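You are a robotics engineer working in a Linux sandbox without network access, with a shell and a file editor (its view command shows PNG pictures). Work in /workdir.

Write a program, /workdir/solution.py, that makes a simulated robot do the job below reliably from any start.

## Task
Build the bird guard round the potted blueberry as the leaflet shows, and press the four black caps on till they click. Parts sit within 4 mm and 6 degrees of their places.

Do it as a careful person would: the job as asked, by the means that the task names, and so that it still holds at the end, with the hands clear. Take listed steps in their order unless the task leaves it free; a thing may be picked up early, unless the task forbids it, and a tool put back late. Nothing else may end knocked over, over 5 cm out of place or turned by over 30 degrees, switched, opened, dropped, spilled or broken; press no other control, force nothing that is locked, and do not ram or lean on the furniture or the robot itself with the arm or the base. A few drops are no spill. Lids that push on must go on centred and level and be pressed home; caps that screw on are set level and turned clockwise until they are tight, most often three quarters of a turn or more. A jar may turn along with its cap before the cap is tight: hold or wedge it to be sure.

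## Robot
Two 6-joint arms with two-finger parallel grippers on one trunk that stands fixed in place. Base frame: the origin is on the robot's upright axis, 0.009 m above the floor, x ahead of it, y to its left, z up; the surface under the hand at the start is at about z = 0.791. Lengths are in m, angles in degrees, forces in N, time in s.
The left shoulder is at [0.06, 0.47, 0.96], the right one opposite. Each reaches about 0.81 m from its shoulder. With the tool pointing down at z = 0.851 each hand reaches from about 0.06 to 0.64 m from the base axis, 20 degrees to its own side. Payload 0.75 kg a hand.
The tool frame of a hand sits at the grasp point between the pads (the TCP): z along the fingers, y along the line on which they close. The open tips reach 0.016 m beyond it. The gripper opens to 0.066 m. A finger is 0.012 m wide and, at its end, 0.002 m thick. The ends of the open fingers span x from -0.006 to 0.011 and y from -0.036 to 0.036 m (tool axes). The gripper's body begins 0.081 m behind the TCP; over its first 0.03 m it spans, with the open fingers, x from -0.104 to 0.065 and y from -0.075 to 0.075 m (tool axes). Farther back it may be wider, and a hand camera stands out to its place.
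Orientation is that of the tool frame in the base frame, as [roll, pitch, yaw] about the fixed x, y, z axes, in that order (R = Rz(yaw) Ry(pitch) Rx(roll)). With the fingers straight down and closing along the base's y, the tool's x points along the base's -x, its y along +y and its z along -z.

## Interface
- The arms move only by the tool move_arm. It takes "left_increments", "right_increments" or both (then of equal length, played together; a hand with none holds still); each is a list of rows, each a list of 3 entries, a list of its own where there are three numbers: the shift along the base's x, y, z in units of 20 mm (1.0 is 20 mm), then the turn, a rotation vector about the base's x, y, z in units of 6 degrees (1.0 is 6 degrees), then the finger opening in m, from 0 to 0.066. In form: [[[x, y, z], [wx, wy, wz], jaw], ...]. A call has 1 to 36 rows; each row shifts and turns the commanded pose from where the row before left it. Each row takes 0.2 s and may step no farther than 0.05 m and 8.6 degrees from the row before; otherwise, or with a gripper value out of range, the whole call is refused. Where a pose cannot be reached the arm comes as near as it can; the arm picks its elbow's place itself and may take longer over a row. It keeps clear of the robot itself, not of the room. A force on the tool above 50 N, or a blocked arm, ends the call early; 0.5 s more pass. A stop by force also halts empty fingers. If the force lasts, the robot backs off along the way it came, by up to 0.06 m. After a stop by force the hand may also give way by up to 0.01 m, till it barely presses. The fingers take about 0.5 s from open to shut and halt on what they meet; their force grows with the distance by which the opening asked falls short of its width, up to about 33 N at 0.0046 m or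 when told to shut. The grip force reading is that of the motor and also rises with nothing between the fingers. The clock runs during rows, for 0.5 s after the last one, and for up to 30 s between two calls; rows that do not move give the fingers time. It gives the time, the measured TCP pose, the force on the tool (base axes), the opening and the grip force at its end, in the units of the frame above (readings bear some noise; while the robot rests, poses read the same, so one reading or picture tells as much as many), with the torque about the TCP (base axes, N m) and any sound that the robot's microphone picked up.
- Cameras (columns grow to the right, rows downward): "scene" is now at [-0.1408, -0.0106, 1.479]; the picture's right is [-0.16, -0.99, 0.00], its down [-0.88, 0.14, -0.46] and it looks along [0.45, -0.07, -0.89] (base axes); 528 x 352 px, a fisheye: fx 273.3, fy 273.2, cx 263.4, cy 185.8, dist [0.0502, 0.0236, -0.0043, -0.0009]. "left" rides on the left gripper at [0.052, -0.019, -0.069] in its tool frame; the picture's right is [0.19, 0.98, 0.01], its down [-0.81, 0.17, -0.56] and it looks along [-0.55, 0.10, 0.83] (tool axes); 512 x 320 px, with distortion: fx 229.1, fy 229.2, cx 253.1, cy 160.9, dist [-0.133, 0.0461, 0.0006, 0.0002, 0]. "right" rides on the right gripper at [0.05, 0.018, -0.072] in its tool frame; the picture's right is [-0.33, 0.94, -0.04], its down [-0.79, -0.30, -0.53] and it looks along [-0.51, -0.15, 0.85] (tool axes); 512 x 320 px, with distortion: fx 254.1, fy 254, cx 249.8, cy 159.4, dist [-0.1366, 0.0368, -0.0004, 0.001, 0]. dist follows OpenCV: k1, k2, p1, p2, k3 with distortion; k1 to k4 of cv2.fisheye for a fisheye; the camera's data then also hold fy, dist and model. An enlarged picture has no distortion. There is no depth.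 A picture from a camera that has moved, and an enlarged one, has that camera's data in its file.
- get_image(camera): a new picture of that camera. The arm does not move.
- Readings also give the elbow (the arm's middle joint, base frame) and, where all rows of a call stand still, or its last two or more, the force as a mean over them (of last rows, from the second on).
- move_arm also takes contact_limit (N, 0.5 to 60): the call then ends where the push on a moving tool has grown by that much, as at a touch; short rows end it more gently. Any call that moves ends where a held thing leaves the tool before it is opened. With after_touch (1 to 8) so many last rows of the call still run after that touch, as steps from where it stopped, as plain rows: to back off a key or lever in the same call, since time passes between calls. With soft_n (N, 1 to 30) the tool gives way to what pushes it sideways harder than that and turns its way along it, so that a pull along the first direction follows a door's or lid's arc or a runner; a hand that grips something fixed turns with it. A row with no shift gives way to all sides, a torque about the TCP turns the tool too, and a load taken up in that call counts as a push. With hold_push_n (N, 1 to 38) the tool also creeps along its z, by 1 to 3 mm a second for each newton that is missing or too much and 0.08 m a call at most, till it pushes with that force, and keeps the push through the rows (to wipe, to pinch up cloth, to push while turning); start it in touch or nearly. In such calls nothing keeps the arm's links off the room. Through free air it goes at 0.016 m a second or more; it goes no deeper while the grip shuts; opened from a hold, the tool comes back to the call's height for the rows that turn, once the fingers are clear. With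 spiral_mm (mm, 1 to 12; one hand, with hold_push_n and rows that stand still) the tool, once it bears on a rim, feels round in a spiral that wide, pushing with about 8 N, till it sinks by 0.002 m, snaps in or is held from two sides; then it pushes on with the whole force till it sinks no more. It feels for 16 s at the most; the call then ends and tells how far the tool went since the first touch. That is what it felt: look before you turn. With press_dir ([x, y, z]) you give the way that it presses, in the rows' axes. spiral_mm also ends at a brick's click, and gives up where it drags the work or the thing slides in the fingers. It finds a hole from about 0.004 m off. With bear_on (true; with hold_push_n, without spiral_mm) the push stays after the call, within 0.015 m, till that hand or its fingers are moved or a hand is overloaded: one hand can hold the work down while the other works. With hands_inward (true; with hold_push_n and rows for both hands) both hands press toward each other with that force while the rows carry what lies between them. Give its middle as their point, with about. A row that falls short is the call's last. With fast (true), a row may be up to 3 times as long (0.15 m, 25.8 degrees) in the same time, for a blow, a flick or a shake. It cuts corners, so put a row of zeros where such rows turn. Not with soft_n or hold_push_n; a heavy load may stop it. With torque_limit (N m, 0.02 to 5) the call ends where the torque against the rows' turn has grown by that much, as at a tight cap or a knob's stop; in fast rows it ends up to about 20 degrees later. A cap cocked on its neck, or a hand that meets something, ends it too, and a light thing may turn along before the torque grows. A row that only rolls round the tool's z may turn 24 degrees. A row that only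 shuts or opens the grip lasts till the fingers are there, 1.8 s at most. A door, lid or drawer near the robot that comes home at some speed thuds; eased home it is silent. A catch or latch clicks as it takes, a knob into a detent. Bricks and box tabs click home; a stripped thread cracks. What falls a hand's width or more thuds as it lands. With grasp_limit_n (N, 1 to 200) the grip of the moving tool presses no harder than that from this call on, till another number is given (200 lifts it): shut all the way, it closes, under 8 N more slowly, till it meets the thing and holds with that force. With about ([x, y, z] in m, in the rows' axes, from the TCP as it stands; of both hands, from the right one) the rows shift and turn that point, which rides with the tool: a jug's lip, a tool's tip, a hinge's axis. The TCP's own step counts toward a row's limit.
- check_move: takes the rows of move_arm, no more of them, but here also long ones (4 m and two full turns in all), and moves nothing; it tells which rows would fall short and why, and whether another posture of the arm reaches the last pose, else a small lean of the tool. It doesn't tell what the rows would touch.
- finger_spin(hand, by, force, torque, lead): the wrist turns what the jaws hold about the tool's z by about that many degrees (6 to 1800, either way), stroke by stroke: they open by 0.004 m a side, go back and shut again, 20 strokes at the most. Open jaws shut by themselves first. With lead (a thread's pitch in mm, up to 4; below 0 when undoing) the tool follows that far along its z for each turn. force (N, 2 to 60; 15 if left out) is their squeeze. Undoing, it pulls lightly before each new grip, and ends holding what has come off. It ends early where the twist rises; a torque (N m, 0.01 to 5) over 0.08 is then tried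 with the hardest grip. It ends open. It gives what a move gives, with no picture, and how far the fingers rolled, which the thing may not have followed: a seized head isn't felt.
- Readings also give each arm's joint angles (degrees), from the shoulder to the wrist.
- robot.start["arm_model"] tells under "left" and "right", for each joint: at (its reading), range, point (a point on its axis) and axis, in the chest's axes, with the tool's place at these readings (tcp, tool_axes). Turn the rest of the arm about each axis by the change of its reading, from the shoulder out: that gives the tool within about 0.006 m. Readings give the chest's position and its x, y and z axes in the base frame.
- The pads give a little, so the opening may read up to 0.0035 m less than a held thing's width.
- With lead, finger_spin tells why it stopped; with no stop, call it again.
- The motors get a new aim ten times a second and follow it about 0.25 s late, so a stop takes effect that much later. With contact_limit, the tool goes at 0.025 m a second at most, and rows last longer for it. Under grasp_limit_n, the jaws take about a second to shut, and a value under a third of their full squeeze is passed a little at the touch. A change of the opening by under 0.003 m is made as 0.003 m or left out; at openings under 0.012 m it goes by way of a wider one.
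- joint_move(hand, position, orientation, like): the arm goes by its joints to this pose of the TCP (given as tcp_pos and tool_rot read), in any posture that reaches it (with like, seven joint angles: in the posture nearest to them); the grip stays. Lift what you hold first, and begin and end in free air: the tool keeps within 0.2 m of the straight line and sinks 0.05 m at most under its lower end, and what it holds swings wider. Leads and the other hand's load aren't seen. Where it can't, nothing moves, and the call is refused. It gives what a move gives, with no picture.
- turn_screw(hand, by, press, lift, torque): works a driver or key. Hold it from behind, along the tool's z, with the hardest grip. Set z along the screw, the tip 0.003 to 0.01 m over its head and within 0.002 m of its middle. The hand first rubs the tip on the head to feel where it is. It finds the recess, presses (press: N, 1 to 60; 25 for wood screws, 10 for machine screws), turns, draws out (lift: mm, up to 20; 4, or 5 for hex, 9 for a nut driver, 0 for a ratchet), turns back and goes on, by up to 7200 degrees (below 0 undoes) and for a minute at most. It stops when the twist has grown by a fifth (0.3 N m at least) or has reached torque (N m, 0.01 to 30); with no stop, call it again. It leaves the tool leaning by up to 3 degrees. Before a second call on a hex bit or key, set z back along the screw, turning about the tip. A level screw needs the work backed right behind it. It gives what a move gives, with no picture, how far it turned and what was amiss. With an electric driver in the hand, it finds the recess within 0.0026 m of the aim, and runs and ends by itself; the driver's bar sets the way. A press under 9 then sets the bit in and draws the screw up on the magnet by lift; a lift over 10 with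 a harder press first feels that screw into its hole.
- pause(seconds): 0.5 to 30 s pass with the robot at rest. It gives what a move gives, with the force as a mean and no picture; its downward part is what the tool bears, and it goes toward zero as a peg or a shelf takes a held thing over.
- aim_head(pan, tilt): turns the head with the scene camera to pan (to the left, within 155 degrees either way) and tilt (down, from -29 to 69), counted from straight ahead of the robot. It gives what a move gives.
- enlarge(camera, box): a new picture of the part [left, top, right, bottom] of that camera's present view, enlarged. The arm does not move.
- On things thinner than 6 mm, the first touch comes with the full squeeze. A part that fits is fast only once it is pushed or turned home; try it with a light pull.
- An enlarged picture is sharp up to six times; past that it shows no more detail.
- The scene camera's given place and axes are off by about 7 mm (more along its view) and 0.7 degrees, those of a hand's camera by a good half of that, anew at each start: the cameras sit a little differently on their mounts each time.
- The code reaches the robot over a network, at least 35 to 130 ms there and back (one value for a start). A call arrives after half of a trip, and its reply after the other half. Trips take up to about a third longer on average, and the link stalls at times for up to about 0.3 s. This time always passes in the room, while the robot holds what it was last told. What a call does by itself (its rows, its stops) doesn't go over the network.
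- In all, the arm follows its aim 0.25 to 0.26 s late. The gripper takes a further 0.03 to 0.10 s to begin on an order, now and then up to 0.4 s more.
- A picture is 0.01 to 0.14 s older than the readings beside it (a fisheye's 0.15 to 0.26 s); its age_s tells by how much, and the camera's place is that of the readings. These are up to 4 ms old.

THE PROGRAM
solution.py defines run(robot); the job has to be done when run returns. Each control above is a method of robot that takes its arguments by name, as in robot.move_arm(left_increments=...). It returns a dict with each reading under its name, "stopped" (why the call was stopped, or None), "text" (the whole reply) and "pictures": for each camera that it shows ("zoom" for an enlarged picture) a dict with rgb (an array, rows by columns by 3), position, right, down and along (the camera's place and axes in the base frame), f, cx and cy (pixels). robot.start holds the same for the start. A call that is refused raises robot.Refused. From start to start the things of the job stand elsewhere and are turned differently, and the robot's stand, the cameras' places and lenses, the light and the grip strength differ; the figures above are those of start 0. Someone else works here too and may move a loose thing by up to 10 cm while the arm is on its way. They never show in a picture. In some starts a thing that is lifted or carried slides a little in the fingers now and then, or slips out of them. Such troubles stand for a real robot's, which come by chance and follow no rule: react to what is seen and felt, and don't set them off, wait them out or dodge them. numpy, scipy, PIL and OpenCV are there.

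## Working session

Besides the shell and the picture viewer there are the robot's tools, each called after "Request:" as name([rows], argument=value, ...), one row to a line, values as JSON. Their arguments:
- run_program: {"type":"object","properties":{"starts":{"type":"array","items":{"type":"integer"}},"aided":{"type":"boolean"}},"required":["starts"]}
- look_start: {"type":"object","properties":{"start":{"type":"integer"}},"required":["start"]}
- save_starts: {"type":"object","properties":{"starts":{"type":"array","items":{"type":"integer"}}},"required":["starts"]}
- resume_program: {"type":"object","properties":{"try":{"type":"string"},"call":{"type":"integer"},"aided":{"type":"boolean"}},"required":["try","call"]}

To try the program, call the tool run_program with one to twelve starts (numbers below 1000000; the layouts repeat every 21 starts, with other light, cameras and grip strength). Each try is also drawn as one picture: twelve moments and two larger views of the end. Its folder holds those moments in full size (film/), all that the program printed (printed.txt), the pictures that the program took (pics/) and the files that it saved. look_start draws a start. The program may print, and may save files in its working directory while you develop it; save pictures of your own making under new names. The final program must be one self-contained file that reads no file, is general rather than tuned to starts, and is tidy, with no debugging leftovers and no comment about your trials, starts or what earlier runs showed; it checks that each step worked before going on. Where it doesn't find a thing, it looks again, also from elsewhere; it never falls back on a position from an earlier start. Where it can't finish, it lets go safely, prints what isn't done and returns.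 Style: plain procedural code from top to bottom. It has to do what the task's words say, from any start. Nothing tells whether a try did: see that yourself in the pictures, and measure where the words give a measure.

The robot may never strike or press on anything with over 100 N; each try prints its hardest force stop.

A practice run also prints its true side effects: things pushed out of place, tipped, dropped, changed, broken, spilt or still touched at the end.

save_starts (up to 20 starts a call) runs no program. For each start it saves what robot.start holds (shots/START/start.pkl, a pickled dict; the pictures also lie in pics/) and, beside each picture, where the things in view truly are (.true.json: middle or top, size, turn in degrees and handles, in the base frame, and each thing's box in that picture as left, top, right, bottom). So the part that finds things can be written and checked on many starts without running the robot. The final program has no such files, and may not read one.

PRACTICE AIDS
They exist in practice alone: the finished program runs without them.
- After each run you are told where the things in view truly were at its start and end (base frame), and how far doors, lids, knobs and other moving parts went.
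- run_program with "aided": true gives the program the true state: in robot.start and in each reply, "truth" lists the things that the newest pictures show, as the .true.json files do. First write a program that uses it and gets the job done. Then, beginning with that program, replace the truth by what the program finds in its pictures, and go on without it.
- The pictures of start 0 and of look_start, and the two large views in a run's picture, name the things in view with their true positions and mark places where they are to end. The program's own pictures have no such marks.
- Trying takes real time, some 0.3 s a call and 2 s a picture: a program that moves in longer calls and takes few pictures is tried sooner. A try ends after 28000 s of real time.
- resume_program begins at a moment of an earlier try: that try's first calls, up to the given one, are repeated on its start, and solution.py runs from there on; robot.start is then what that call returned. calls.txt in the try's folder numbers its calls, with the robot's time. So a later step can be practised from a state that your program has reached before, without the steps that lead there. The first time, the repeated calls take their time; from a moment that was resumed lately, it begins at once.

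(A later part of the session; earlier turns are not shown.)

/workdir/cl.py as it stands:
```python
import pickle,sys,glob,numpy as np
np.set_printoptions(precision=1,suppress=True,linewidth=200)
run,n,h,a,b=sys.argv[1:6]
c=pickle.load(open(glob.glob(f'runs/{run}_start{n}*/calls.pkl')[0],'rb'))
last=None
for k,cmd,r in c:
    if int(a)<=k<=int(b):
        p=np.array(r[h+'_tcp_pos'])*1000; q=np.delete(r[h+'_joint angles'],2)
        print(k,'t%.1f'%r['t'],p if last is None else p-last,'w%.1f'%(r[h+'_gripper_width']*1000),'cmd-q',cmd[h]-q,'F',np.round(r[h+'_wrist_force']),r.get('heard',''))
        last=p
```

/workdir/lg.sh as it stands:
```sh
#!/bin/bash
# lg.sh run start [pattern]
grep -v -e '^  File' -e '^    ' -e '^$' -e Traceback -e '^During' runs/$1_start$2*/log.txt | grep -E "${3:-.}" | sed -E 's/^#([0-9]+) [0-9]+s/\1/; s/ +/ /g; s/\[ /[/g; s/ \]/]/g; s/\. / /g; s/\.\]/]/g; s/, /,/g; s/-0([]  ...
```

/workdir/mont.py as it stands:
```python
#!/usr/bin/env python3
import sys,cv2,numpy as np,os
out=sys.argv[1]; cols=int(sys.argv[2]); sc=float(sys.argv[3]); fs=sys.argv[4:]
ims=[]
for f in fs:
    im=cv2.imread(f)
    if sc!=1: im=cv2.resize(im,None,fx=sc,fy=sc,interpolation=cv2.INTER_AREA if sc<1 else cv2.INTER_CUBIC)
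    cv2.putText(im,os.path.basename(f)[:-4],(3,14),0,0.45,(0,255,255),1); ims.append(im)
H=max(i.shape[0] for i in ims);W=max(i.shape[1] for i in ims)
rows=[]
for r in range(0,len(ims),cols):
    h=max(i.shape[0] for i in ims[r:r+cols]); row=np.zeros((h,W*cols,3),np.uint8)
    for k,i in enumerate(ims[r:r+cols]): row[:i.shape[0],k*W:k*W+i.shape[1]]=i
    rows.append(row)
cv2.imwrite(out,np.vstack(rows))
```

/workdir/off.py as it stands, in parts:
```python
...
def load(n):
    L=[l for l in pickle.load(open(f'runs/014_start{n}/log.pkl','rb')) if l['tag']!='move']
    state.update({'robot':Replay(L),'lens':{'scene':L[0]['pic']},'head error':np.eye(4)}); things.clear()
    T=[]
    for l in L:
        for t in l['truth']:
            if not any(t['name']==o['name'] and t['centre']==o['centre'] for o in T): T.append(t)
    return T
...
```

Request:
run_program(starts=[21,3,5,16,23,25,9,12,15,19], aided=true)

```text
start 21: the program ran to its end; ended at 667 s after 430 calls; force stops 0; side effects: none; picture: runs/019_start21/film.png
truly, at the start (base frame, m): grooved post middle [0.589, 0.303, 0.899], turned 94.0 degrees; mesh panel middle [0.601, 0.186, 0.874], turned -86.0 degrees; grooved post middle [0.519, 0.298, 0.899], turned 94.0 degrees; mesh panel middle [0.552, 0.183, 0.874], turned -86.0 degrees; grooved post middle [0.448, 0.293, 0.899], turned 94.0 degrees; mesh panel middle [0.503, 0.179, 0.874], turned -86.0 degrees; grooved post middle [0.377, 0.287, 0.899], turned 94.0 degrees; mesh panel middle [0.439, 0.162, 0.874], turned -73.0 degrees; little saucer middle [0.41, -0.162, 0.812], turned -86.0 degrees; potted blueberry middle [0.416, -0.27, 0.879], turned -86.0 degrees; mesh roof middle [0.568, -0.26, 0.82], turned -86.0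 degrees; bird scarer middle [0.578, -0.136, 0.84], turned -86.0 degrees; post cap middle [0.392, 0.055, 0.815], turned -99.0 degrees; post cap middle [0.331, 0.322, 0.803], turned -55.0 degrees; post cap middle [0.403, 0.375, 0.803], turned -105.0 degrees; post cap middle [0.314, 0.162, 0.803], turned -122.0 degrees
truly, at the end (base frame, m): grooved post middle [0.552, 0.057, 0.905], turned 109.0 degrees; mesh panel middle [0.575, -0.009, 0.906], turned -71.0 degrees; grooved post middle [0.419, 0.01, 0.905], turned -161.0 degrees; mesh panel middle [0.532, -0.1, 0.906], turned -161.0 degrees; grooved post middle [0.465, -0.124, 0.905], turned 19.0 degrees; mesh panel middle [0.487, 0.034, 0.906], turned -161.0 degrees; grooved post middle [0.599, -0.077, 0.905], turned -71.0 degrees; mesh panel middle [0.481, 0.168, 0.826], turned -83.0 degrees; little saucer middle [0.508, -0.034, 0.818], turned -19.0 degrees; potted blueberry middle [0.507, -0.036, 0.888], turned -37.0 degrees; mesh roof middle [0.568, -0.26, 0.82], turned -86.0 degrees; bird scarer middle [0.578, -0.136, 0.84], turned -86.0 degrees; post cap middle [0.392, 0.055, 0.815], turned -99.0 degrees; post cap middle [0.331, 0.322, 0.803], turned -55.0 degrees; post cap middle [0.403, 0.375, 0.803], turned -105.0 degrees; post cap middle [0.314, 0.162, 0.803], turned -122.0 degrees
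Setback: the panel is not seen where it should be.
Setback: the panel is not seen where it should be.
Setback: the panel is not seen where it should be.
Setback: the panel is not seen where it should be.
Setback: the panel is not seen where it should be.
FAILED RuntimeError('too many')

start 3: the program ran to its end; ended at 965 s after 704 calls; force stops 0; side effects: none; picture: runs/019_start3/film.png
truly, at the start (base frame, m): grooved post middle [0.61, 0.296, 0.901], turned 95.0 degrees; mesh panel middle [0.628, 0.185, 0.876], turned -85.0 degrees; grooved post middle [0.537, 0.29, 0.901], turned 95.0 degrees; mesh panel middle [0.578, 0.172, 0.876], turned -85.0 degrees; grooved post middle [0.465, 0.283, 0.901], turned 95.0 degrees; mesh panel middle [0.528, 0.168, 0.876], turned -85.0 degrees; grooved post middle [0.392, 0.276, 0.901], turned 95.0 degrees; mesh panel middle [0.477, 0.163, 0.876], turned -85.0 degrees; little saucer middle [0.435, -0.185, 0.812], turned -85.0 degrees; potted blueberry middle [0.443, -0.295, 0.881], turned -85.0 degrees; mesh roof middle [0.599, -0.282, 0.82], turned -85.0 degrees; bird scarer middle [0.607, -0.154, 0.841], turned -85.0 degrees; post cap middle [0.398, 0.214, 0.816], turned 158.0 degrees; post cap middle [0.411, 0.334, 0.803], turned 152.0 degrees; post cap middle [0.34, 0.107, 0.808], turned -148.0 degrees; sown clay pot middle [0.333, 0.706, 0.836], turned 31.0 degrees
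truly, at the end (base frame, m): grooved post middle [0.443, -0.004, 0.907], turned 19.0 degrees; mesh panel middle [0.605, -0.026, 0.909], turned -71.0 degrees; grooved post middle [0.491, -0.142, 0.907], turned 20.0 degrees; mesh panel middle [0.56, -0.117, 0.909], turned -161.0 degrees; grooved post middle [0.628, -0.094, 0.907], turned -71.0 degrees; mesh panel middle [0.512, 0.02, 0.909], turned -161.0 degrees; grooved post middle [0.58, 0.043, 0.907], turned 19.0 degrees; mesh panel middle [0.466, -0.074, 0.909], turned -71.0 degrees; little saucer middle [0.535, -0.05, 0.818], turned -17.0 degrees; potted blueberry middle [0.532, -0.053, 0.89], turned -27.0 degrees; mesh roof middle [0.535, -0.05, 1.0], turned -71.0 degrees; bird scarer middle [0.607, -0.154, 0.841], turned -85.0 degrees; post cap middle [0.58, 0.043, 1.006], turned 108.0 degrees; post cap middle [0.628, -0.094, 1.006], turned -171.0 degrees; post cap middle [0.491, -0.142, 1.006], turned 159.0 degrees; post cap middle [0.339, 0.107, 0.807], turned -148.0 degrees
Setback: the cap is not seen where it should be.
Setback: the cap is not seen where it should be.
Setback: the cap is not seen where it should be.
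Setback: the cap is not seen where it should be.
Setback: the cap is not seen where it should be.
FAILED RuntimeError('too many')

start 5: the program ran to its end; ended at 588 s after 457 calls; force stops 0; side effects: guard panel is still touched; picture: runs/019_start5/film.png
truly, at the start (base frame, m): grooved post middle [0.631, 0.252, 0.918], turned 173.0 degrees; mesh panel middle [0.625, 0.132, 0.892], turned -95.0 degrees; grooved post middle [0.558, 0.258, 0.918], turned 85.0 degrees; mesh panel middle [0.577, 0.136, 0.892], turned -95.0 degrees; grooved post middle [0.485, 0.265, 0.918], turned 85.0 degrees; mesh panel middle [0.527, 0.14, 0.892], turned -95.0 degrees; grooved post middle [0.413, 0.271, 0.918], turned -97.0 degrees; mesh panel middle [0.476, 0.144, 0.892], turned -95.0 degrees; little saucer middle [0.373, -0.192, 0.828], turned -95.0 degrees; potted blueberry middle [0.327, -0.363, 0.897], turned -128.0 degrees; mesh roof middle [0.519, -0.317, 0.836], turned -95.0 degrees; bird scarer middle [0.549, -0.192, 0.857], turned -95.0 degrees; post cap middle [0.365, 0.186, 0.832], turned 83.0 degrees; post cap middle [0.313, 0.062, 0.819], turned 146.0 degrees; post cap middle [0.402, 0.116, 0.832], turned -29.0 degrees; post cap middle [0.296, -0.136, 0.819], turned -108.0 degrees
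truly, at the end (base frame, m): grooved post middle [0.44, 0.012, 0.924], turned 169.0 degrees; mesh panel middle [0.625, 0.131, 0.892], turned -95.0 degrees; grooved post middle [0.411, -0.131, 0.924], turned 79.0 degrees; mesh panel middle [0.568, -0.091, 1.145], turned -101.0 degrees; grooved post middle [0.554, -0.159, 0.924], turned -11.0 degrees; mesh panel middle [0.527, 0.14, 0.892], turned -95.0 degrees; grooved post middle [0.583, -0.016, 0.924], turned -101.0 degrees; mesh panel middle [0.568, -0.089, 0.925], turned -101.0 degrees; little saucer middle [0.497, -0.075, 0.834], turned -116.0 degrees; potted blueberry middle [0.495, -0.082, 0.907], turned -71.0 degrees; mesh roof middle [0.519, -0.317, 0.836], turned -95.0 degrees; bird scarer middle [0.549, -0.194, 0.857], turned -122.0 degrees; post cap middle [0.365, 0.186, 0.832], turned 83.0 degrees; post cap middle [0.313, 0.062, 0.819], turned 146.0 degrees; post cap middle [0.402, 0.116, 0.832], turned -29.0 degrees; post cap middle [0.296, -0.136, 0.819], turned -108.0 degrees
Setback: the panel does not go into its place.
Setback: no hand can take the panel to its place.
Setback: no hand can take the panel to its place.
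Setback: no hand can take the panel to its place.
Setback: no hand can take the panel to its place.
FAILED RuntimeError('too many')

start 16: the program ran to its end; ended at 823 s after 557 calls; force stops 0; side effects: none; picture: runs/019_start16/film.png
truly, at the start (base frame, m): grooved post middle [0.633, 0.267, 0.903], turned 84.0 degrees; mesh panel middle [0.625, 0.153, 0.879], turned -96.0 degrees; grooved post middle [0.564, 0.275, 0.903], turned 175.0 degrees; mesh panel middle [0.579, 0.158, 0.879], turned -96.0 degrees; grooved post middle [0.495, 0.282, 0.903], turned -99.0 degrees; mesh panel middle [0.531, 0.163, 0.879], turned -96.0 degrees; grooved post middle [0.426, 0.29, 0.903], turned 84.0 degrees; mesh panel middle [0.484, 0.168, 0.879], turned -96.0 degrees; little saucer middle [0.378, -0.149, 0.819], turned -96.0 degrees; potted blueberry middle [0.348, -0.329, 0.884], turned 16.0 degrees; mesh roof middle [0.513, -0.271, 0.826], turned -96.0 degrees; bird scarer middle [0.545, -0.153, 0.846], turned -96.0 degrees; post cap middle [0.412, 0.345, 0.81], turned 168.0 degrees; post cap middle [0.333, 0.241, 0.81], turned 134.0 degrees; post cap middle [0.318, 0.052, 0.81], turned 169.0 degrees; bottle cap middle [0.448, 0.6, 1.119], turned 84.0 degrees
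truly, at the end (base frame, m): grooved post middle [0.464, 0.046, 0.909], turned 83.0 degrees; mesh panel middle [0.456, -0.022, 0.911], turned -96.0 degrees; grooved post middle [0.449, -0.092, 0.909], turned 174.0 degrees; mesh panel middle [0.518, -0.1, 0.911], turned 174.0 degrees; grooved post middle [0.587, -0.107, 0.909], turned 84.0 degrees; mesh panel middle [0.595, -0.038, 0.911], turned -97.0 degrees; grooved post middle [0.602, 0.031, 0.909], turned 84.0 degrees; mesh panel middle [0.534, 0.039, 0.911], turned -6.0 degrees; little saucer middle [0.526, -0.03, 0.824], turned -169.0 degrees; potted blueberry middle [0.526, -0.032, 0.893], turned 60.0 degrees; mesh roof middle [0.526, -0.03, 0.998], turned -6.0 degrees; bird scarer middle [0.545, -0.153, 0.846], turned -96.0 degrees; post cap middle [0.388, 0.104, 0.822], turned 171.0 degrees; post cap middle [0.573, 0.364, 0.81], turned -89.0 degrees; post cap middle [0.333, 0.241, 0.81], turned 134.0 degrees; post cap middle [0.602, 0.031, 1.004], turned 99.0 degrees
Stopped, since twenty attempts were not enough. Not fitted: cap, cap, cap, scarer.

start 23: the program ran to its end; ended at 858 s after 645 calls; force stops 1, the hardest at 50 N; side effects: none; picture: runs/019_start23/film.png
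truly, at the start (base frame, m): grooved post middle [0.523, 0.187, 0.908], turned 91.0 degrees; mesh panel middle [0.528, 0.069, 0.883], turned -89.0 degrees; grooved post middle [0.451, 0.186, 0.908], turned -90.0 degrees; mesh panel middle [0.482, 0.068, 0.883], turned -89.0 degrees; grooved post middle [0.379, 0.185, 0.908], turned 91.0 degrees; mesh panel middle [0.428, 0.067, 0.883], turned -89.0 degrees; grooved post middle [0.308, 0.184, 0.908], turned -2.0 degrees; mesh panel middle [0.378, 0.066, 0.883], turned -89.0 degrees; little saucer middle [0.314, -0.273, 0.82], turned -89.0 degrees; potted blueberry middle [0.314, -0.383, 0.887], turned -89.0 degrees; mesh roof middle [0.469, -0.381, 0.827], turned -89.0 degrees; bird scarer middle [0.486, -0.256, 0.848], turned -89.0 degrees; post cap middle [0.252, 0.232, 0.811], turned 61.0 degrees; post cap middle [0.322, 0.223, 0.811], turned -51.0 degrees; post cap middle [0.331, 0.056, 0.823], turned 40.0 degrees; post cap middle [0.238, 0.08, 0.811], turned -122.0 degrees
truly, at the end (base frame, m): grooved post middle [0.382, -0.205, 0.914], turned 91.0 degrees; mesh panel middle [0.38, -0.132, 0.916], turned -88.0 degrees; grooved post middle [0.379, -0.062, 0.914], turned -179.0 degrees; mesh panel middle [0.45, -0.06, 0.916], turned -179.0 degrees; grooved post middle [0.525, -0.202, 0.914], turned -89.0 degrees; mesh panel middle [0.525, -0.13, 0.916], turned -89.0 degrees; grooved post middle [0.523, -0.059, 0.914], turned -89.0 degrees; mesh panel middle [0.454, -0.204, 0.916], turned -179.0 degrees; little saucer middle [0.453, -0.131, 0.826], turned -129.0 degrees; potted blueberry middle [0.45, -0.132, 0.897], turned -28.0 degrees; mesh roof middle [0.452, -0.133, 1.006], turned -89.0 degrees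; bird scarer middle [0.487, -0.254, 0.849], turned -97.0 degrees; post cap middle [0.382, -0.205, 1.012], turned 49.0 degrees; post cap middle [0.322, 0.223, 0.811], turned -50.0 degrees; post cap middle [0.523, -0.059, 1.012], turned 119.0 degrees; post cap middle [0.525, -0.202, 1.012], turned -45.0 degrees
Setback: the right arm cannot go straight there.
Setback: the cap is not seen where it should be.
Setback: the right arm was stopped (stopped in row 3 (right hand): the force on the tool passed its limit at 50 N (the readings are from after the stop); the commanded pose is now the measured one).
Setback: no hand can take the cap to its place.
Setback: no hand can take the cap to its place.
FAILED RuntimeError('too many')

start 25: the program ran to its end; ended at 909 s after 609 calls; force stops 0; side effects: none; picture: runs/019_start25/film.png
truly, at the start (base frame, m): grooved post middle [0.601, 0.34, 0.91], turned 90.0 degrees; mesh panel middle [0.608, 0.223, 0.886], turned -90.0 degrees; grooved post middle [0.53, 0.34, 0.91], turned 90.0 degrees; mesh panel middle [0.559, 0.223, 0.886], turned -90.0 degrees; grooved post middle [0.459, 0.34, 0.91], turned -86.0 degrees; mesh panel middle [0.51, 0.222, 0.886], turned -90.0 degrees; grooved post middle [0.388, 0.339, 0.91], turned 90.0 degrees; mesh panel middle [0.458, 0.222, 0.886], turned -90.0 degrees; little saucer middle [0.39, -0.112, 0.824], turned -90.0 degrees; potted blueberry middle [0.389, -0.221, 0.89], turned -90.0 degrees; mesh roof middle [0.542, -0.221, 0.831], turned -90.0 degrees; bird scarer middle [0.56, -0.097, 0.852], turned -90.0 degrees; post cap middle [0.456, 0.407, 0.814], turned -64.0 degrees; post cap middle [0.709, 0.319, 0.815], turned 172.0 degrees; post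 cap middle [0.375, 0.384, 0.815], turned -1.0 degrees; guard board middle [0.489, 0.025, 0.819], turned -90.0 degrees
truly, at the end (base frame, m): grooved post middle [0.415, 0.086, 0.916], turned -170.0 degrees; mesh panel middle [0.509, -0.042, 0.918], turned -170.0 degrees; grooved post middle [0.555, 0.109, 0.916], turned 99.0 degrees; mesh panel middle [0.568, 0.039, 0.918], turned -80.0 degrees; grooved post middle [0.438, -0.055, 0.916], turned -81.0 degrees; mesh panel middle [0.486, 0.097, 0.918], turned 9.0 degrees; grooved post middle [0.579, -0.031, 0.916], turned -81.0 degrees; mesh panel middle [0.428, 0.014, 0.918], turned -81.0 degrees; little saucer middle [0.496, 0.027, 0.829], turned -70.0 degrees; potted blueberry middle [0.495, 0.026, 0.899], turned -40.0 degrees; mesh roof middle [0.498, 0.027, 1.007], turned 10.0 degrees; bird scarer middle [0.56, -0.097, 0.852], turned -90.0 degrees; post cap middle [0.438, -0.055, 1.013], turned 168.0 degrees; post cap middle [0.579, -0.031, 1.013], turned 172.0 degrees; post cap middle [0.415, 0.086, 1.013], turned -150.0 degrees; post cap middle [0.555, 0.109, 1.013], turned 142.0 degrees
Setback: the cap is not seen where it should be.
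Setback: the cap is not seen where it should be.
Setback: the right arm finds no clear way.
Setback: the right arm finds no clear way.
Setback: the right arm finds no clear way.
FAILED RuntimeError('too many')

start 9: the program ran to its end; ended at 957 s after 745 calls; force stops 0; side effects: guard panel is still touched; picture: runs/019_start9/film.png
truly, at the start (base frame, m): grooved post middle [0.567, 0.342, 0.914], turned 97.0 degrees; mesh panel middle [0.579, 0.222, 0.889], turned -86.0 degrees; grooved post middle [0.494, 0.336, 0.914], turned 94.0 degrees; mesh panel middle [0.528, 0.218, 0.889], turned -86.0 degrees; grooved post middle [0.422, 0.331, 0.914], turned 94.0 degrees; mesh panel middle [0.478, 0.214, 0.889], turned -86.0 degrees; grooved post middle [0.349, 0.325, 0.914], turned 94.0 degrees; mesh panel middle [0.428, 0.21, 0.889], turned -86.0 degrees; little saucer middle [0.383, -0.137, 0.825], turned -86.0 degrees; potted blueberry middle [0.39, -0.247, 0.893], turned -86.0 degrees; mesh roof middle [0.547, -0.236, 0.833], turned -86.0 degrees; bird scarer middle [0.557, -0.109, 0.854], turned -86.0 degrees; post cap middle [0.349, 0.035, 0.828], turned 84.0 degrees; post cap middle [0.288, 0.129, 0.816], turned 141.0 degrees; post cap middle [0.301, -0.125, 0.816], turned 134.0 degrees; post cap middle [0.272, 0.282, 0.816], turned 161.0 degrees
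truly, at the end (base frame, m): grooved post middle [0.522, 0.106, 0.92], turned 111.0 degrees; mesh panel middle [0.548, 0.038, 0.922], turned -69.0 degrees; grooved post middle [0.438, -0.081, 0.92], turned 111.0 degrees; mesh panel middle [0.506, -0.055, 0.922], turned -158.0 degrees; grooved post middle [0.386, 0.055, 0.92], turned -159.0 degrees; mesh panel middle [0.419, 0.007, 1.104], turned -78.0 degrees; grooved post middle [0.574, -0.03, 0.92], turned -69.0 degrees; mesh panel middle [0.455, 0.08, 0.922], turned 21.0 degrees; little saucer middle [0.48, 0.011, 0.831], turned 158.0 degrees; potted blueberry middle [0.48, 0.009, 0.903], turned -15.0 degrees; mesh roof middle [0.547, -0.236, 0.833], turned -86.0 degrees; bird scarer middle [0.557, -0.109, 0.854], turned -86.0 degrees; post cap middle [0.349, 0.035, 0.829], turned 84.0 degrees; post cap middle [0.288, 0.129, 0.816], turned 141.0 degrees; post cap middle [0.301, -0.125, 0.816], turned 134.0 degrees; post cap middle [0.272, 0.282, 0.816], turned 161.0 degrees
Setback: the panel does not go into its place.
Setback: the left arm cannot go straight there.
Setback: the panel does not go into its place.
Setback: the panel does not go into its place.
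Setback: the panel does not go into its place.
FAILED RuntimeError('too many')

start 12: the program ran to its end; ended at 1001 s after 728 calls; force stops 0; side effects: none; picture: runs/019_start12/film.png
truly, at the start (base frame, m): grooved post middle [0.59, 0.227, 0.918], turned 85.0 degrees; mesh panel middle [0.583, 0.104, 0.892], turned -95.0 degrees; grooved post middle [0.516, 0.234, 0.918], turned 85.0 degrees; mesh panel middle [0.532, 0.109, 0.892], turned -95.0 degrees; grooved post middle [0.442, 0.24, 0.918], turned 85.0 degrees; mesh panel middle [0.484, 0.113, 0.892], turned -95.0 degrees; grooved post middle [0.368, 0.246, 0.918], turned 82.0 degrees; mesh panel middle [0.429, 0.117, 0.892], turned -95.0 degrees; little saucer middle [0.328, -0.226, 0.827], turned -95.0 degrees; potted blueberry middle [0.317, -0.339, 0.897], turned -95.0 degrees; mesh roof middle [0.477, -0.354, 0.835], turned -95.0 degrees; bird scarer middle [0.507, -0.226, 0.856], turned -95.0 degrees; post cap middle [0.329, 0.227, 0.83], turned 101.0 degrees; post cap middle [0.348, 0.034, 0.83], turned 158.0 degrees; post cap middle [0.275, 0.028, 0.822], turned -156.0 degrees; post cap middle [0.319, 0.155, 0.831], turned 29.0 degrees
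truly, at the end (base frame, m): grooved post middle [0.424, -0.026, 0.924], turned 179.0 degrees; mesh panel middle [0.498, -0.176, 0.926], turned 179.0 degrees; grooved post middle [0.422, -0.175, 0.924], turned -1.0 degrees; mesh panel middle [0.5, -0.026, 0.926], turned -1.0 degrees; grooved post middle [0.571, -0.177, 0.924], turned -1.0 degrees; mesh panel middle [0.423, -0.099, 0.926], turned -91.0 degrees; grooved post middle [0.573, -0.028, 0.924], turned 89.0 degrees; mesh panel middle [0.571, -0.102, 0.926], turned -91.0 degrees; little saucer middle [0.498, -0.101, 0.833], turned -146.0 degrees; potted blueberry middle [0.495, -0.102, 0.907], turned -46.0 degrees; mesh roof middle [0.499, -0.102, 1.019], turned -1.0 degrees; bird scarer middle [0.507, -0.226, 0.856], turned -95.0 degrees; post cap middle [0.329, 0.227, 0.831], turned 101.0 degrees; post cap middle [0.571, -0.177, 1.026], turned -89.0 degrees; post cap middle [0.347, -0.017, 0.831], turned -129.0 degrees; post cap middle [0.573, -0.028, 1.026], turned 99.0 degrees
Setback: the roof does not go into its place.
Setback: the roof does not go into its place.
Setback: no hand can take the cap to its place.
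Setback: the cap is not seen where it should be.
Setback: the cap is not seen where it should be.
FAILED RuntimeError('too many')

start 15: the program ran to its end; ended at 857 s after 568 calls; force stops 0; side effects: none; picture: runs/019_start15/film.png
truly, at the start (base frame, m): grooved post middle [0.526, 0.231, 0.902], turned 86.0 degrees; mesh panel middle [0.532, 0.109, 0.877], turned -91.0 degrees; grooved post middle [0.453, 0.232, 0.902], turned 89.0 degrees; mesh panel middle [0.481, 0.11, 0.877], turned -91.0 degrees; grooved post middle [0.379, 0.233, 0.902], turned 89.0 degrees; mesh panel middle [0.425, 0.111, 0.877], turned -91.0 degrees; grooved post middle [0.306, 0.233, 0.902], turned 89.0 degrees; mesh panel middle [0.375, 0.111, 0.877], turned -91.0 degrees; little saucer middle [0.3, -0.233, 0.812], turned -91.0 degrees; potted blueberry middle [0.29, -0.41, 0.881], turned -119.0 degrees; mesh roof middle [0.455, -0.348, 0.82], turned -91.0 degrees; bird scarer middle [0.476, -0.221, 0.841], turned -91.0 degrees; post cap middle [0.262, 0.031, 0.816], turned 57.0 degrees; post cap middle [0.535, 0.298, 0.803], turned -130.0 degrees; post cap middle [0.326, 0.036, 0.816], turned 79.0 degrees; post cap middle [0.223, -0.05, 0.803], turned 114.0 degrees
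truly, at the end (base frame, m): grooved post middle [0.371, -0.019, 0.908], turned 179.0 degrees; mesh panel middle [0.445, -0.019, 0.91], turned -1.0 degrees; grooved post middle [0.369, -0.165, 0.908], turned -1.0 degrees; mesh panel middle [0.371, -0.093, 0.91], turned -91.0 degrees; grooved post middle [0.516, -0.167, 0.908], turned -1.0 degrees; mesh panel middle [0.518, -0.094, 0.91], turned -91.0 degrees; grooved post middle [0.518, -0.02, 0.908], turned -1.0 degrees; mesh panel middle [0.444, -0.166, 0.91], turned 180.0 degrees; little saucer middle [0.444, -0.093, 0.818], turned -106.0 degrees; potted blueberry middle [0.442, -0.092, 0.891], turned -48.0 degrees; mesh roof middle [0.443, -0.092, 1.002], turned -1.0 degrees; bird scarer middle [0.476, -0.221, 0.841], turned -91.0 degrees; post cap middle [0.518, -0.02, 1.008], turned 101.0 degrees; post cap middle [0.369, -0.165, 1.008], turned 150.0 degrees; post cap middle [0.326, 0.036, 0.816], turned 79.0 degrees; post cap middle [0.516, -0.167, 1.008], turned -102.0 degrees
Setback: the cap is not seen where it should be.
Setback: the cap is not seen where it should be.
Setback: the cap is not seen where it should be.
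Setback: the cap is not seen where it should be.
Setback: the cap is not seen where it should be.
FAILED RuntimeError('too many')

start 19: the program ran to its end; ended at 110 s after 57 calls; force stops 0; side effects: none; picture: runs/019_start19/film.png
truly, at the start (base frame, m): grooved post middle [0.57, 0.325, 0.918], turned 89.0 degrees; mesh panel middle [0.575, 0.205, 0.892], turned -91.0 degrees; grooved post middle [0.497, 0.327, 0.918], turned 175.0 degrees; mesh panel middle [0.524, 0.206, 0.892], turned -91.0 degrees; grooved post middle [0.424, 0.328, 0.918], turned 89.0 degrees; mesh panel middle [0.474, 0.207, 0.892], turned -91.0 degrees; grooved post middle [0.352, 0.329, 0.918], turned 89.0 degrees; mesh panel middle [0.424, 0.208, 0.892], turned -91.0 degrees; little saucer middle [0.343, -0.133, 0.829], turned -91.0 degrees; potted blueberry middle [0.321, -0.314, 0.897], turned -131.0 degrees; mesh roof middle [0.497, -0.247, 0.836], turned -91.0 degrees; bird scarer middle [0.518, -0.122, 0.858], turned -91.0 degrees; post cap middle [0.305, 0.08, 0.832], turned 112.0 degrees; post cap middle [0.633, 0.287, 0.82], turned 59.0 degrees; post cap middle [0.267, 0.007, 0.819], turned 177.0 degrees; guard board middle [0.448, 0.006, 0.824], turned -91.0 degrees
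truly, at the end (base frame, m): grooved post middle [0.57, 0.325, 0.918], turned 89.0 degrees; mesh panel middle [0.575, 0.205, 0.892], turned -91.0 degrees; grooved post middle [0.497, 0.327, 0.918], turned 175.0 degrees; mesh panel middle [0.524, 0.206, 0.892], turned -91.0 degrees; grooved post middle [0.424, 0.328, 0.918], turned 89.0 degrees; mesh panel middle [0.474, 0.207, 0.892], turned -91.0 degrees; grooved post middle [0.352, 0.329, 0.918], turned 89.0 degrees; mesh panel middle [0.424, 0.208, 0.892], turned -91.0 degrees; little saucer middle [0.343, -0.133, 0.829], turned -91.0 degrees; potted blueberry middle [0.321, -0.314, 0.897], turned -131.0 degrees; mesh roof middle [0.497, -0.247, 0.836], turned -91.0 degrees; bird scarer middle [0.518, -0.122, 0.858], turned -91.0 degrees; post cap middle [0.305, 0.08, 0.832], turned 112.0 degrees; post cap middle [0.633, 0.287, 0.82], turned 59.0 degrees; post cap middle [0.267, 0.007, 0.819], turned 177.0 degrees; guard board middle [0.448, 0.006, 0.824], turned -91.0 degrees
truly, parts that move: small spray bottle trigger turns from 0 (shut) to 20 (open) degrees: -0 at the start, -0 to -0 on the way, -0 at the end
Stopped, since the right arm finds no clear way. Not fitted: saucer, plant, post, post, post, post, panel, panel, panel, panel, roof, cap, cap, cap, cap, scarer.
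```

```bash
cd /workdir; for n in 21 3 5 16 23 25 9 12 15 19; do echo "== $n"; W=125 ./lg.sh 019 $n/ 'SETB|NOT|!!|calib' | sed 's/SETBACK the//; s/is not seen where it should be/unseen/' | awk '{k=$0; sub(/^[0-9]+ /,"",k); if(k!=p) printf "\n%s",$0; else printf " %s",$1; p=k}' ; echo; done 2>&1 | grep -v '^$' | head -5; sed -i 's/_start$2\*/_start$2/' lg.sh;  for n in 21 3 5 16 23 25 9 12 15 19; do echo "== $n"; W=105 ./lg.sh 019 $n 'SETB|NOT|!!' | sed 's/SETBACK the//; s/is not seen where it should be/unseen/' | awk '{k=$0; sub(/^[0-9]+ /,"",k); if(k!=p) printf "\n%s",$0; else printf " %s",$1; p=k}' ; echo; done 2>&1 | grep -v '^$'; sed -i "s/_start{n}\*/_start{n}/" cl.py
```

```text
== 21
grep: runs/019_start21/*/log.txt: No such file or directory
== 3
grep: runs/019_start3/*/log.txt: No such file or directory
== 5
== 21
332 NOT SEATED panel
379  panel unseen ['take','match'] 390 400 410 420 430
== 3
369 NOT SEATED panel
503  cap unseen ['take','match'] 514 524
571 !! stopped in row 3 (left hand): the held thing left the tool; the commanded pose is now the measured
609 !! None ['heard: snap'] 651 680
685  cap unseen ['take','match'] 695 704
== 5
355 NOT SEATED panel 367 378
425  panel does not go into its place ['seat_part']
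433 SETBACK no hand can take the panel to its place ['plan'] 439 445 451 457
== 16
419 !! None ['heard: snap']
== 23
378  right arm cannot go straight there ['lift','feel','straight']
474  cap unseen ['take','match']
519 !! None ['heard: snap']
571 !! stopped in row 3 (right hand): the force on the tool passed its limit at 50 N (the readings are fr
571  right arm was stopped (stopped in row 3 (right hand): the force on the tool passed its li
596 !! None ['heard: snap'] 628
631 SETBACK no hand can take the cap to its place ['plan'] 639 645
== 25
435 !! None ['heard: snap']
441  cap unseen ['take','match']
492 !! None ['heard: snap'] 526
550  cap unseen ['take','match']
586 !! None ['heard: snap']
590  right arm finds no clear way ['take','travel'] 597 603 609
== 9
409  panel does not go into its place ['seat_part']
484  left arm cannot go straight there ['seat_part','line_up','glide','straight']
556  panel does not go into its place ['seat_part'] 614 682 745
== 12
431 NOT SEATED roof
504  roof does not go into its place ['seat_part']
532 NOT SEATED roof
590  roof does not go into its place ['seat_part']
648 !! None ['heard: snap'] 677
680 SETBACK no hand can take the cap to its place ['plan']
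693  cap unseen ['take','match'] 718 728
== 15
313 NOT SEATED panel
450 !! None ['heard: snap'] 487
493  cap unseen ['take','match']
523 !! None ['heard: snap']
528  cap unseen ['take','match'] 539 549 558 568
== 19
```

```bash
cd /workdir && cat > rg.sh <<'EOF'
#!/bin/bash
# rg.sh run start from to [pattern]
./lg.sh $1 $2 "$5" | awk -v a=$3 -v b=$4 '$1>=a && $1<=b' | grep -v CKPT | sed -E 's/ base \[[^]]*\]//'
EOF
chmod +x rg.sh; export W=130; ./rg.sh 019 21 305 379; echo; ./rg.sh 019 15 295 345 'seat|NOT|took'
```

```text
306 match panel slr 0.73 [-2.4 -0.1 0.2 -0.1 1.1 -0.2] err [0.9 1 1.3] lean 0.7/1
309 took right panel True width 2.7 30.9 [-0.5 0.1 1.3 -0.3 -0.1 0]
311 plan right seat 0.9 grip [-0.5 20.4 143.2] t45 [[45,20,85,-31,36,44]]
316 match panel slr 0.77 [0.4 -0.1 -0.1 -0.1 -0.1 0.2] 
316 to seat [1.3 3.8 -173.6 0.4 -0.3 -0.3] err [2.3 0.4 0.9] lean 0.5/0
326 match panel slr 0.79 [0.4 0 -0.3 0 0 0.1] 
326 to seat [-0.8 0.6 -133.6 -0.4 0.4 -0.2] err [2 0.4 1] lean 0.6/1
332 match panel slr 0.78 [2.3 1.6 0.1 -0.2 0 -0.2] 
332 to seat [-4.2 -1.3 0.3 0.2 0.2 -0.2] err [4.9 1.2 1.1] lean 0.2/0
332 NOT SEATED panel
332 plan left hand over 2.7 grip [0 -22.5 140.2] t75 [[10,30,100,88,69,-129],[50,21,93,96,39,-110]]
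335 match panel sl 0.72 [0.8 -0.2 -0.5 -0.2 -0.3 -0.2] err [0 0.6 1.3] lean 1.4/2
338 took left panel True width 2.6 31.0 [-0.1 0.6 0.5 0.2 0 0]
341 match panel sl 0.81 [0.4 0 -0.2 0.1 -0.1 0.1] err [0.6 0.7 0.6] lean 1.7/2
344 match panel slr 0.75 [-1.2 -0.4 0.1 -0.1 0.3 -0.2] 
344 to seat [-2.4 -0.5 0.3 0.2 0.2 0] err [3.1 0.3 1.1] lean 0.3/0
344 plan left hand over 3.1 grip [0 -22.2 140.9] t75 [[32,3,119,94,56,-119]]
349 match panel slr 0.74 [-0.8 0.3 -0.1 0 0.2 -0.1] err [1.7 0.9 1.3] lean 0.2/0
355 took right panel True width 2.6 30.5 [-0.2 0.7 -2.8 0.5 0 -0.2]
357 plan right seat 2.0 grip [-0.2 40.8 138.1] t64 [[63,29,79,-72,42,89]]
362 match panel slr 0.75 [-0.4 0.3 -0.5 0 0.1 -0.3] 
362 to seat [3.3 -1.7 -175.3 0.2 -0.3 0.3] err [1.5 1.1 0.7] lean 0.3/0
371 match panel slr 0.78 [0.5 -2.4 0.8 -1 -0.3 0.4] 
371 to seat [0 1.6 -134.5 0.6 0.5 -0.5] err [2 0.3 0.9] lean 0.8/1
376 match panel sl 0.75 [0.7 -0.8 0.1 -0.3 -0.1 0.3] 
376 to seat [-1.5 0.8 0.3 0.4 0.2 -0.1] err [0.9 -0.3 1.1] lean 0.4/0
376 plan left seat 1.1 grip [0 -21.2 141.5] t55 [[21,12,116,76,44,-106],[48,27,79,43,29,-53]]
379 match panel sl 0.25 [0 0 0 0 0 0] err [-41.4 -5.6 49.7] lean 3.2/90
379 SETBACK the panel is not seen where it should be ['take','match']

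296 plan right seat 0.8 grip [0 -0.6 147.9] t35 [[49,12,94,-33,54,64]]
301 to seat [3.3 -0.6 -182.2 0.3 -0.3 0.7] err [3.3 5.4 0.8] lean 0.4/0
308 to seat [-1.7 -0.1 -136.4 0.1 0.5 0] err [4.2 4.6 0.9] lean 0.5/0
313 to seat [-5.2 2.9 1.8 1 1.7 -1.4] err [6.9 3.9 -1.3] lean 2.0/0
313 NOT SEATED panel
313 plan right seat 0.4 grip [0 -19.2 147.2] t25 [[48,13,92,-24,59,57],[48,13,90,-22,61,56]]
319 took right panel True width 2.9 32.0 [-0.4 0.7 1.1 0.2 -0.1 -0.1]
324 plan right seat 0.2 grip [0.6 -17.9 146.7] t27 [[48,13,92,-24,59,59]]
328 to seat [0.7 3.2 -182.1 0.5 -0.4 2] err [3.8 5.2 0.7] lean 0.7/0
332 to seat [-0.3 -0.3 -181.2 -0.3 0.1 0.3] err [4.3 4.5 0.7] lean 0.3/1
337 to seat [-1.1 0.7 -135.6 0.2 0.2 0.1] err [3.9 4.7 0.1] lean 0.3/0
342 to seat [-0.4 0.8 -0.4 0.5 -0.9 -0.2] err [3.5 5.1 0.9] lean 1.0/0
342 plan left seat 1.9 grip [0 -22.6 145.8] t65 [[18,37,78,73,65,-106],[69,36,66,-68,66,92]]
```

```bash
cd /workdir && python3 mont.py v/a.jpg 1 0.7 runs/019_start21/o/0332_panel.jpg runs/019_start15/o/0313_panel.jpg runs/019_start21/o/0379_panel.jpg; python3 -c "
import cv2; print(cv2.imread('v/a.jpg').shape)"; ls runs/019_start21/film;  W=130 ./rg.sh 019 21 200 305 'plan|took'
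```

```text
(1110, 956, 3)
00_0s.png
01_24s.png
02_55s.png
03_91s.png
04_126s.png
05_161s.png
06_208s.png
07_257s.png
08_324s.png
09_442s.png
10_561s.png
11_667s.png
206 took left post True width 21.5 31.1 [1.1 -0.8 -1.2 0 -0.1 -0.1]
209 plan left seat 0.6 grip [0.3 0 154.4] t54 [[51,50,46,30,36,-37]]
231 plan left seat 0.3 grip [0 0 101.2] t45 [[4,27,93,52,64,-108],[66,48,55,-46,78,96]]
238 took left post True width 21.5 31.3 [0.5 0.1 -0.7 -0.2 -0.1 -0.1]
241 plan left seat 0.4 grip [0.7 0.2 100.6] t45 [[66,48,56,-46,77,96]]
260 plan left seat 1.9 grip [0 -40.1 140.9] t65 [[7,42,70,70,71,-108],[32,37,66,65,39,-78]]
268 took left panel True width 2.6 30.7 [-0.7 0.3 1.3 0 0.3 0.1]
272 plan left seat 1.8 grip [-0.1 -39.6 142.9] t65 [[32,37,65,65,39,-78]]
290 plan left hand over 2.4 grip [0 -22.5 140.2] t75 [[9,37,87,84,71,-122],[50,21,93,96,39,-110]]
297 took left panel True width 2.7 31.7 [-1.3 -0.1 0.1 0.3 -0.2 0.3]
301 plan left hand over 2.4 grip [-0.7 -22.5 140.4] t76 [[42,12,108,98,47,-116]]
```

View /workdir/v/a.jpg

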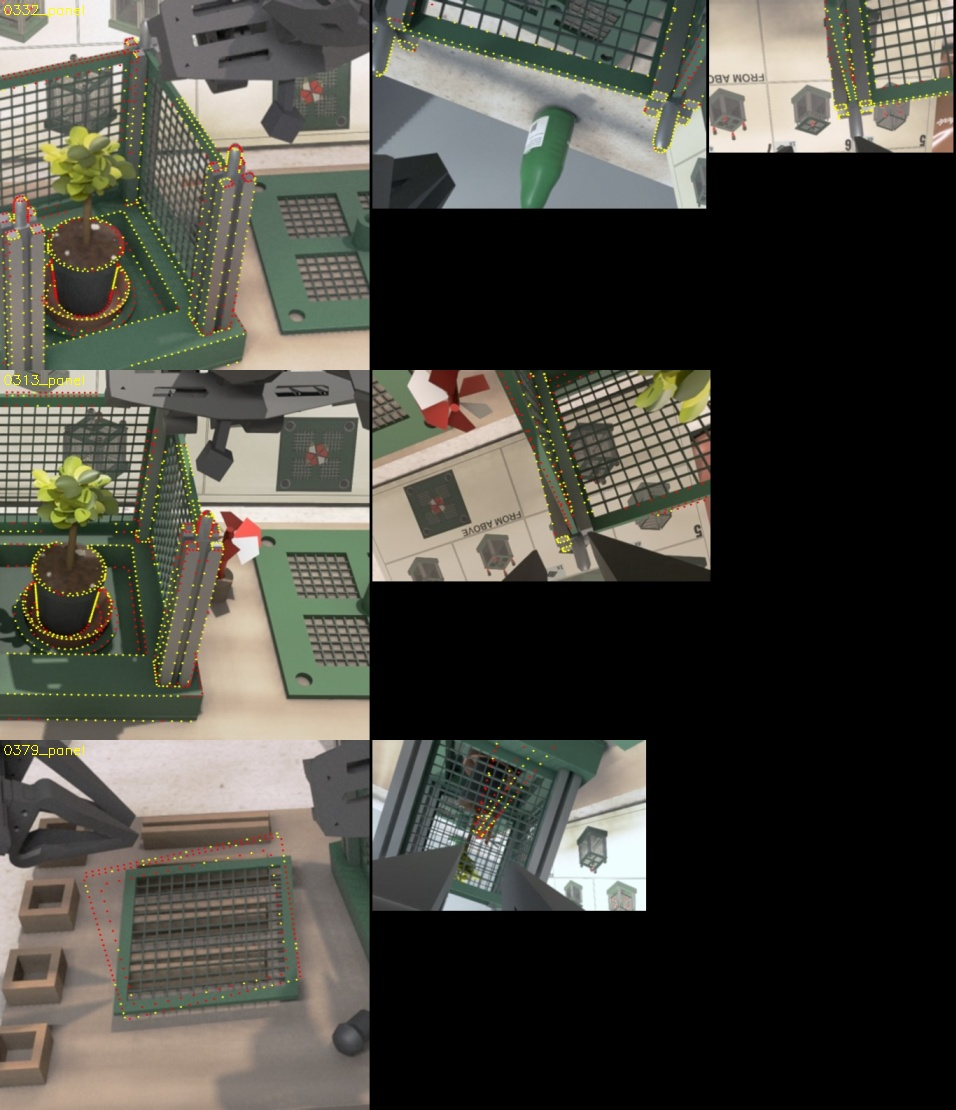

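```bash
cd /workdir && cat > tr.py <<'EOF'
"tr.py run start name : history of truth for a thing's kind"
import pickle,sys,glob,numpy as np
run,n,name=sys.argv[1:4];seen=[]
a,b=map(int,sys.argv[4:6]) if len(sys.argv)>4 else (0,9999)
for f in sorted(glob.glob(f'runs/{run}_start{n}/o/*.pkl')):
    c=int(f.split('/')[-1][:4])
    if a<=c<=b:
      for t in pickle.load(open(f,'rb'))[3]:
        if name in t['name'] and 'centre' in t:
            key=np.r_[t['centre'],t.get('tilt',0)/2000]
            if t['centre'][2]<float(sys.argv[6] if len(sys.argv)>6 else 9) and not any(np.abs(key-s).max()<.003 for s in seen): seen.append(key);print(c,t['centre'],t['yaw'],t.get('tilt'))
EOF
python3 tr.py 019 21 panel 0 999 .89; export W=120; ./rg.sh 019 9 345 409 'plan|took|seat|SETB'; cat runs/019_start19/log.txt | head
```

```text
65 [0.601, 0.186, 0.874] -86.0 1
65 [0.552, 0.183, 0.874] -86.0 1
65 [0.503, 0.179, 0.874] -86.0 1
65 [0.439, 0.162, 0.874] -73.0 3
332 [0.442, 0.162, 0.874] -74.0 6
376 [0.481, 0.168, 0.826] -83.0 90
347 took left panel True width 2.8 24.3 [0.6 0.7 1.2 0.1 0.2 -0.2]
350 plan left seat 1.4 grip [0.8 -2.4 146.3] t55 [[59,27,77,-58,68,91]]
355 to seat [-0.8 -4.8 -186.4 -0.7 -1.1 4.5] err [-1.6 0.9 0.4] lean 1.3/1
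359 to seat [0 -1 -178.1 0.3 -0.2 0] err [-2 0.9 0.1] lean 0.4/1
364 to seat [3.6 5.9 -146.2 3.9 -1.8 -1.9] err [-0.7 1.2 1.9] lean 4.3/3
368 to seat [6.3 5.1 -180.7 2.9 -2.9 -1.3] err [-1.9 1.1 1.4] lean 4.1/3
372 to seat [0.2 0.1 -180.8 0.3 0.3 0] err [-1.4 1.1 1.7] lean 0.4/1
377 to seat [2.6 0.2 -144.2 2.3 -3.2 -0.8] err [-0.8 0.5 0.9] lean 3.9/3
381 to seat [9.7 2.4 -177.2 0.9 -5 0.1] err [-1.1 0.5 1.9] lean 5.0/5
385 to seat [-0.8 1.6 -177.6 -0.2 0.2 0] err [-1 0.2 1.5] lean 0.3/1
391 to seat [1.2 -0.5 -143.9 2.8 -3 -1.1] err [-0.6 0.6 0.6] lean 4.1/3
395 to seat [7.1 0.6 -178.2 1.1 -4.2 0] err [-1 0.7 1.9] lean 4.4/4
404 to seat [0.9 1.4 -177.3 0.5 -0.3 -0.1] err [-0.7 0.7 2.1] lean 0.6/1
408 to seat [2.1 0.1 -145.2 1.1 -2.1 -1] err [-0.6 -0.6 1] lean 2.3/2
409 SETBACK the panel does not go into its place ['seat_part']
#57 110s END 1
```

```bash
cd /workdir && python3 mont.py v/a.jpg 1 0.8 runs/019_start9/o/0372_panel.jpg runs/019_start9/o/0377_panel.jpg; python3 cl.py 019 9 left 366 392
```

```text
369 t540.4 [ 461.    88.7 1175.8] w2.8 cmd-q [ 0.1 -1.8 -0.6 -0.6 -0.  -0.2] F [ 12. -21.   9.] 
373 t542.1 [ 0.6 -0.9 -5.7] w2.8 cmd-q [-0.1 -2.1  0.2 -0.1 -0.3  0.1] F [ 10. -18.   7.] 
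374 t546.7 [  4.5   5.  -30. ] w2.8 cmd-q [ 0.4 -1.5  0.1  0.2 -0.  -0.3] F [ 10. -17.  10.] 
378 t550.2 [-2.5 -4.8 31.9] w2.8 cmd-q [ 0.2 -0.7 -1.  -0.5  0.3 -0.2] F [-10.  20.  -9.] 
382 t552.2 [-2.1 -0.9  0.2] w2.8 cmd-q [ 0.2 -2.1 -0.5 -0.7  0.1 -0.2] F [ 10. -21.   8.] 
386 t553.9 [-1.1  1.8 -4.5] w2.8 cmd-q [-0.2 -2.2 -0.3 -0.3 -0.2  0.1] F [ 10. -20.   6.] 
387 t554.7 [0.9 0.3 0.5] w2.8 cmd-q [-0.1 -2.1 -0.7 -0.4 -0.1 -0.1] F [  5. -11.   0.] 
388 t559.3 [  4.3   3.8 -28.2] w2.8 cmd-q [ 0.4 -1.8  0.9  0.  -0.4  0.1] F [  9. -16.   9.] 
392 t562.7 [-1.3 -2.2 32.6] w2.8 cmd-q [ 0.3 -0.6 -1.  -0.5  0.4 -0.1] F [-9. 17. -8.] 
```

View /workdir/v/a.jpg

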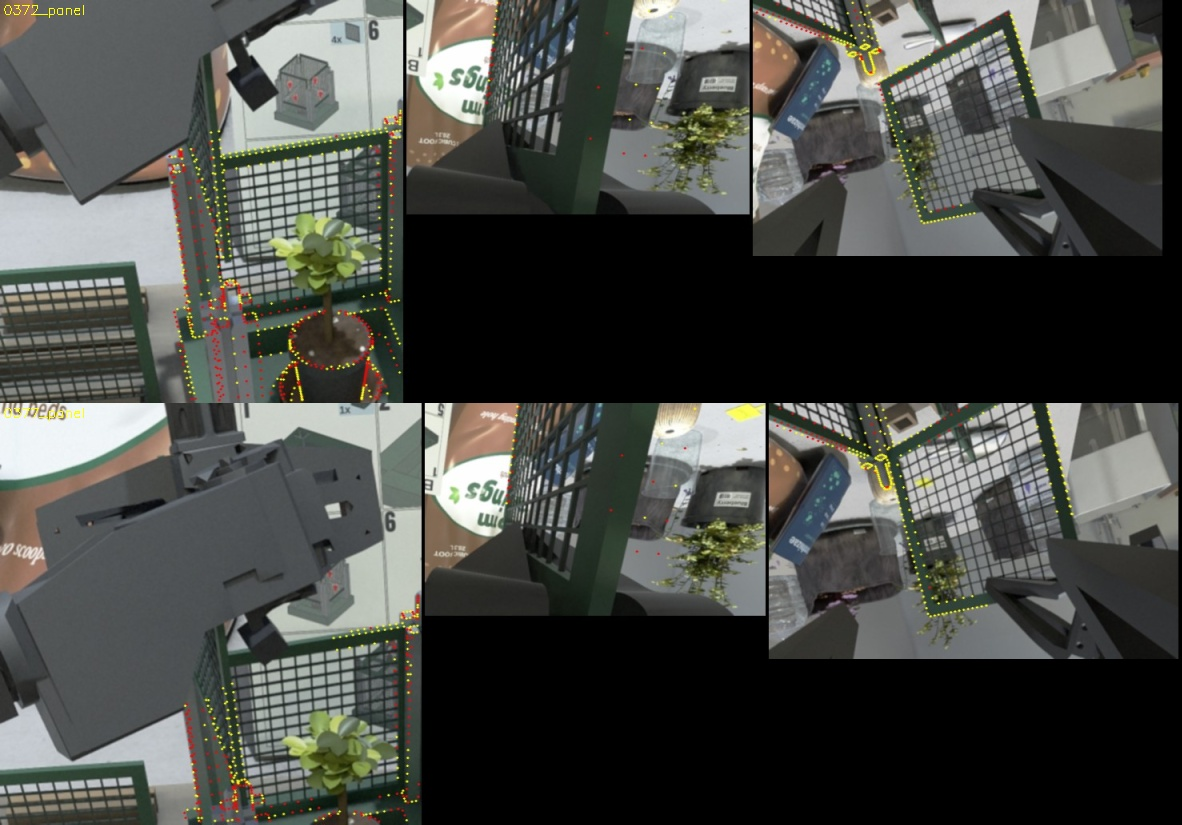

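```bash
cd /workdir && cat > gb.py <<'EOF'
"guard estimate vs truth"
import pickle,sys,glob,numpy as np
np.set_printoptions(precision=0,suppress=True)
run,n=sys.argv[1:3];last=None
for f in sorted(glob.glob(f'runs/{run}_start{n}/o/*.pkl')):
    (s,a,th),_,_,T=pickle.load(open(f,'rb'));B=th[0]['pose']
    for t in [t for t in T if t['name']=='guard base'][:1]:
        y=np.degrees(np.arctan2(B[1,0],B[0,0]));v=np.r_[np.array(t['centre'][:2])*1000,(t['yaw']+45)%90-45,1000*(B[:2,3]-t['centre'][:2]),(y-t['yaw']+45)%90-45]
        if last is None or np.abs(v-last).max()>1.4: print(f.split('/')[-1][:-4],v[:3],'err',v[3:],end='; ');last=v
print()
EOF
for n in 9 12 5 3 23; do echo "== $n"; python3 gb.py 019 $n; done
```

```text
== 9

== 12

== 5

== 3
0080_saucer [532. -48.  21.] err [ 3. -4. -1.]; 0639_cap [535. -49.  19.] err [ 3. -3. -0.]; 0645_cap [535. -49.  19.] err [ 4. -5. -0.]; 0657_cap [535. -49.  19.] err [ 2. -4. -0.]; 
== 23
```

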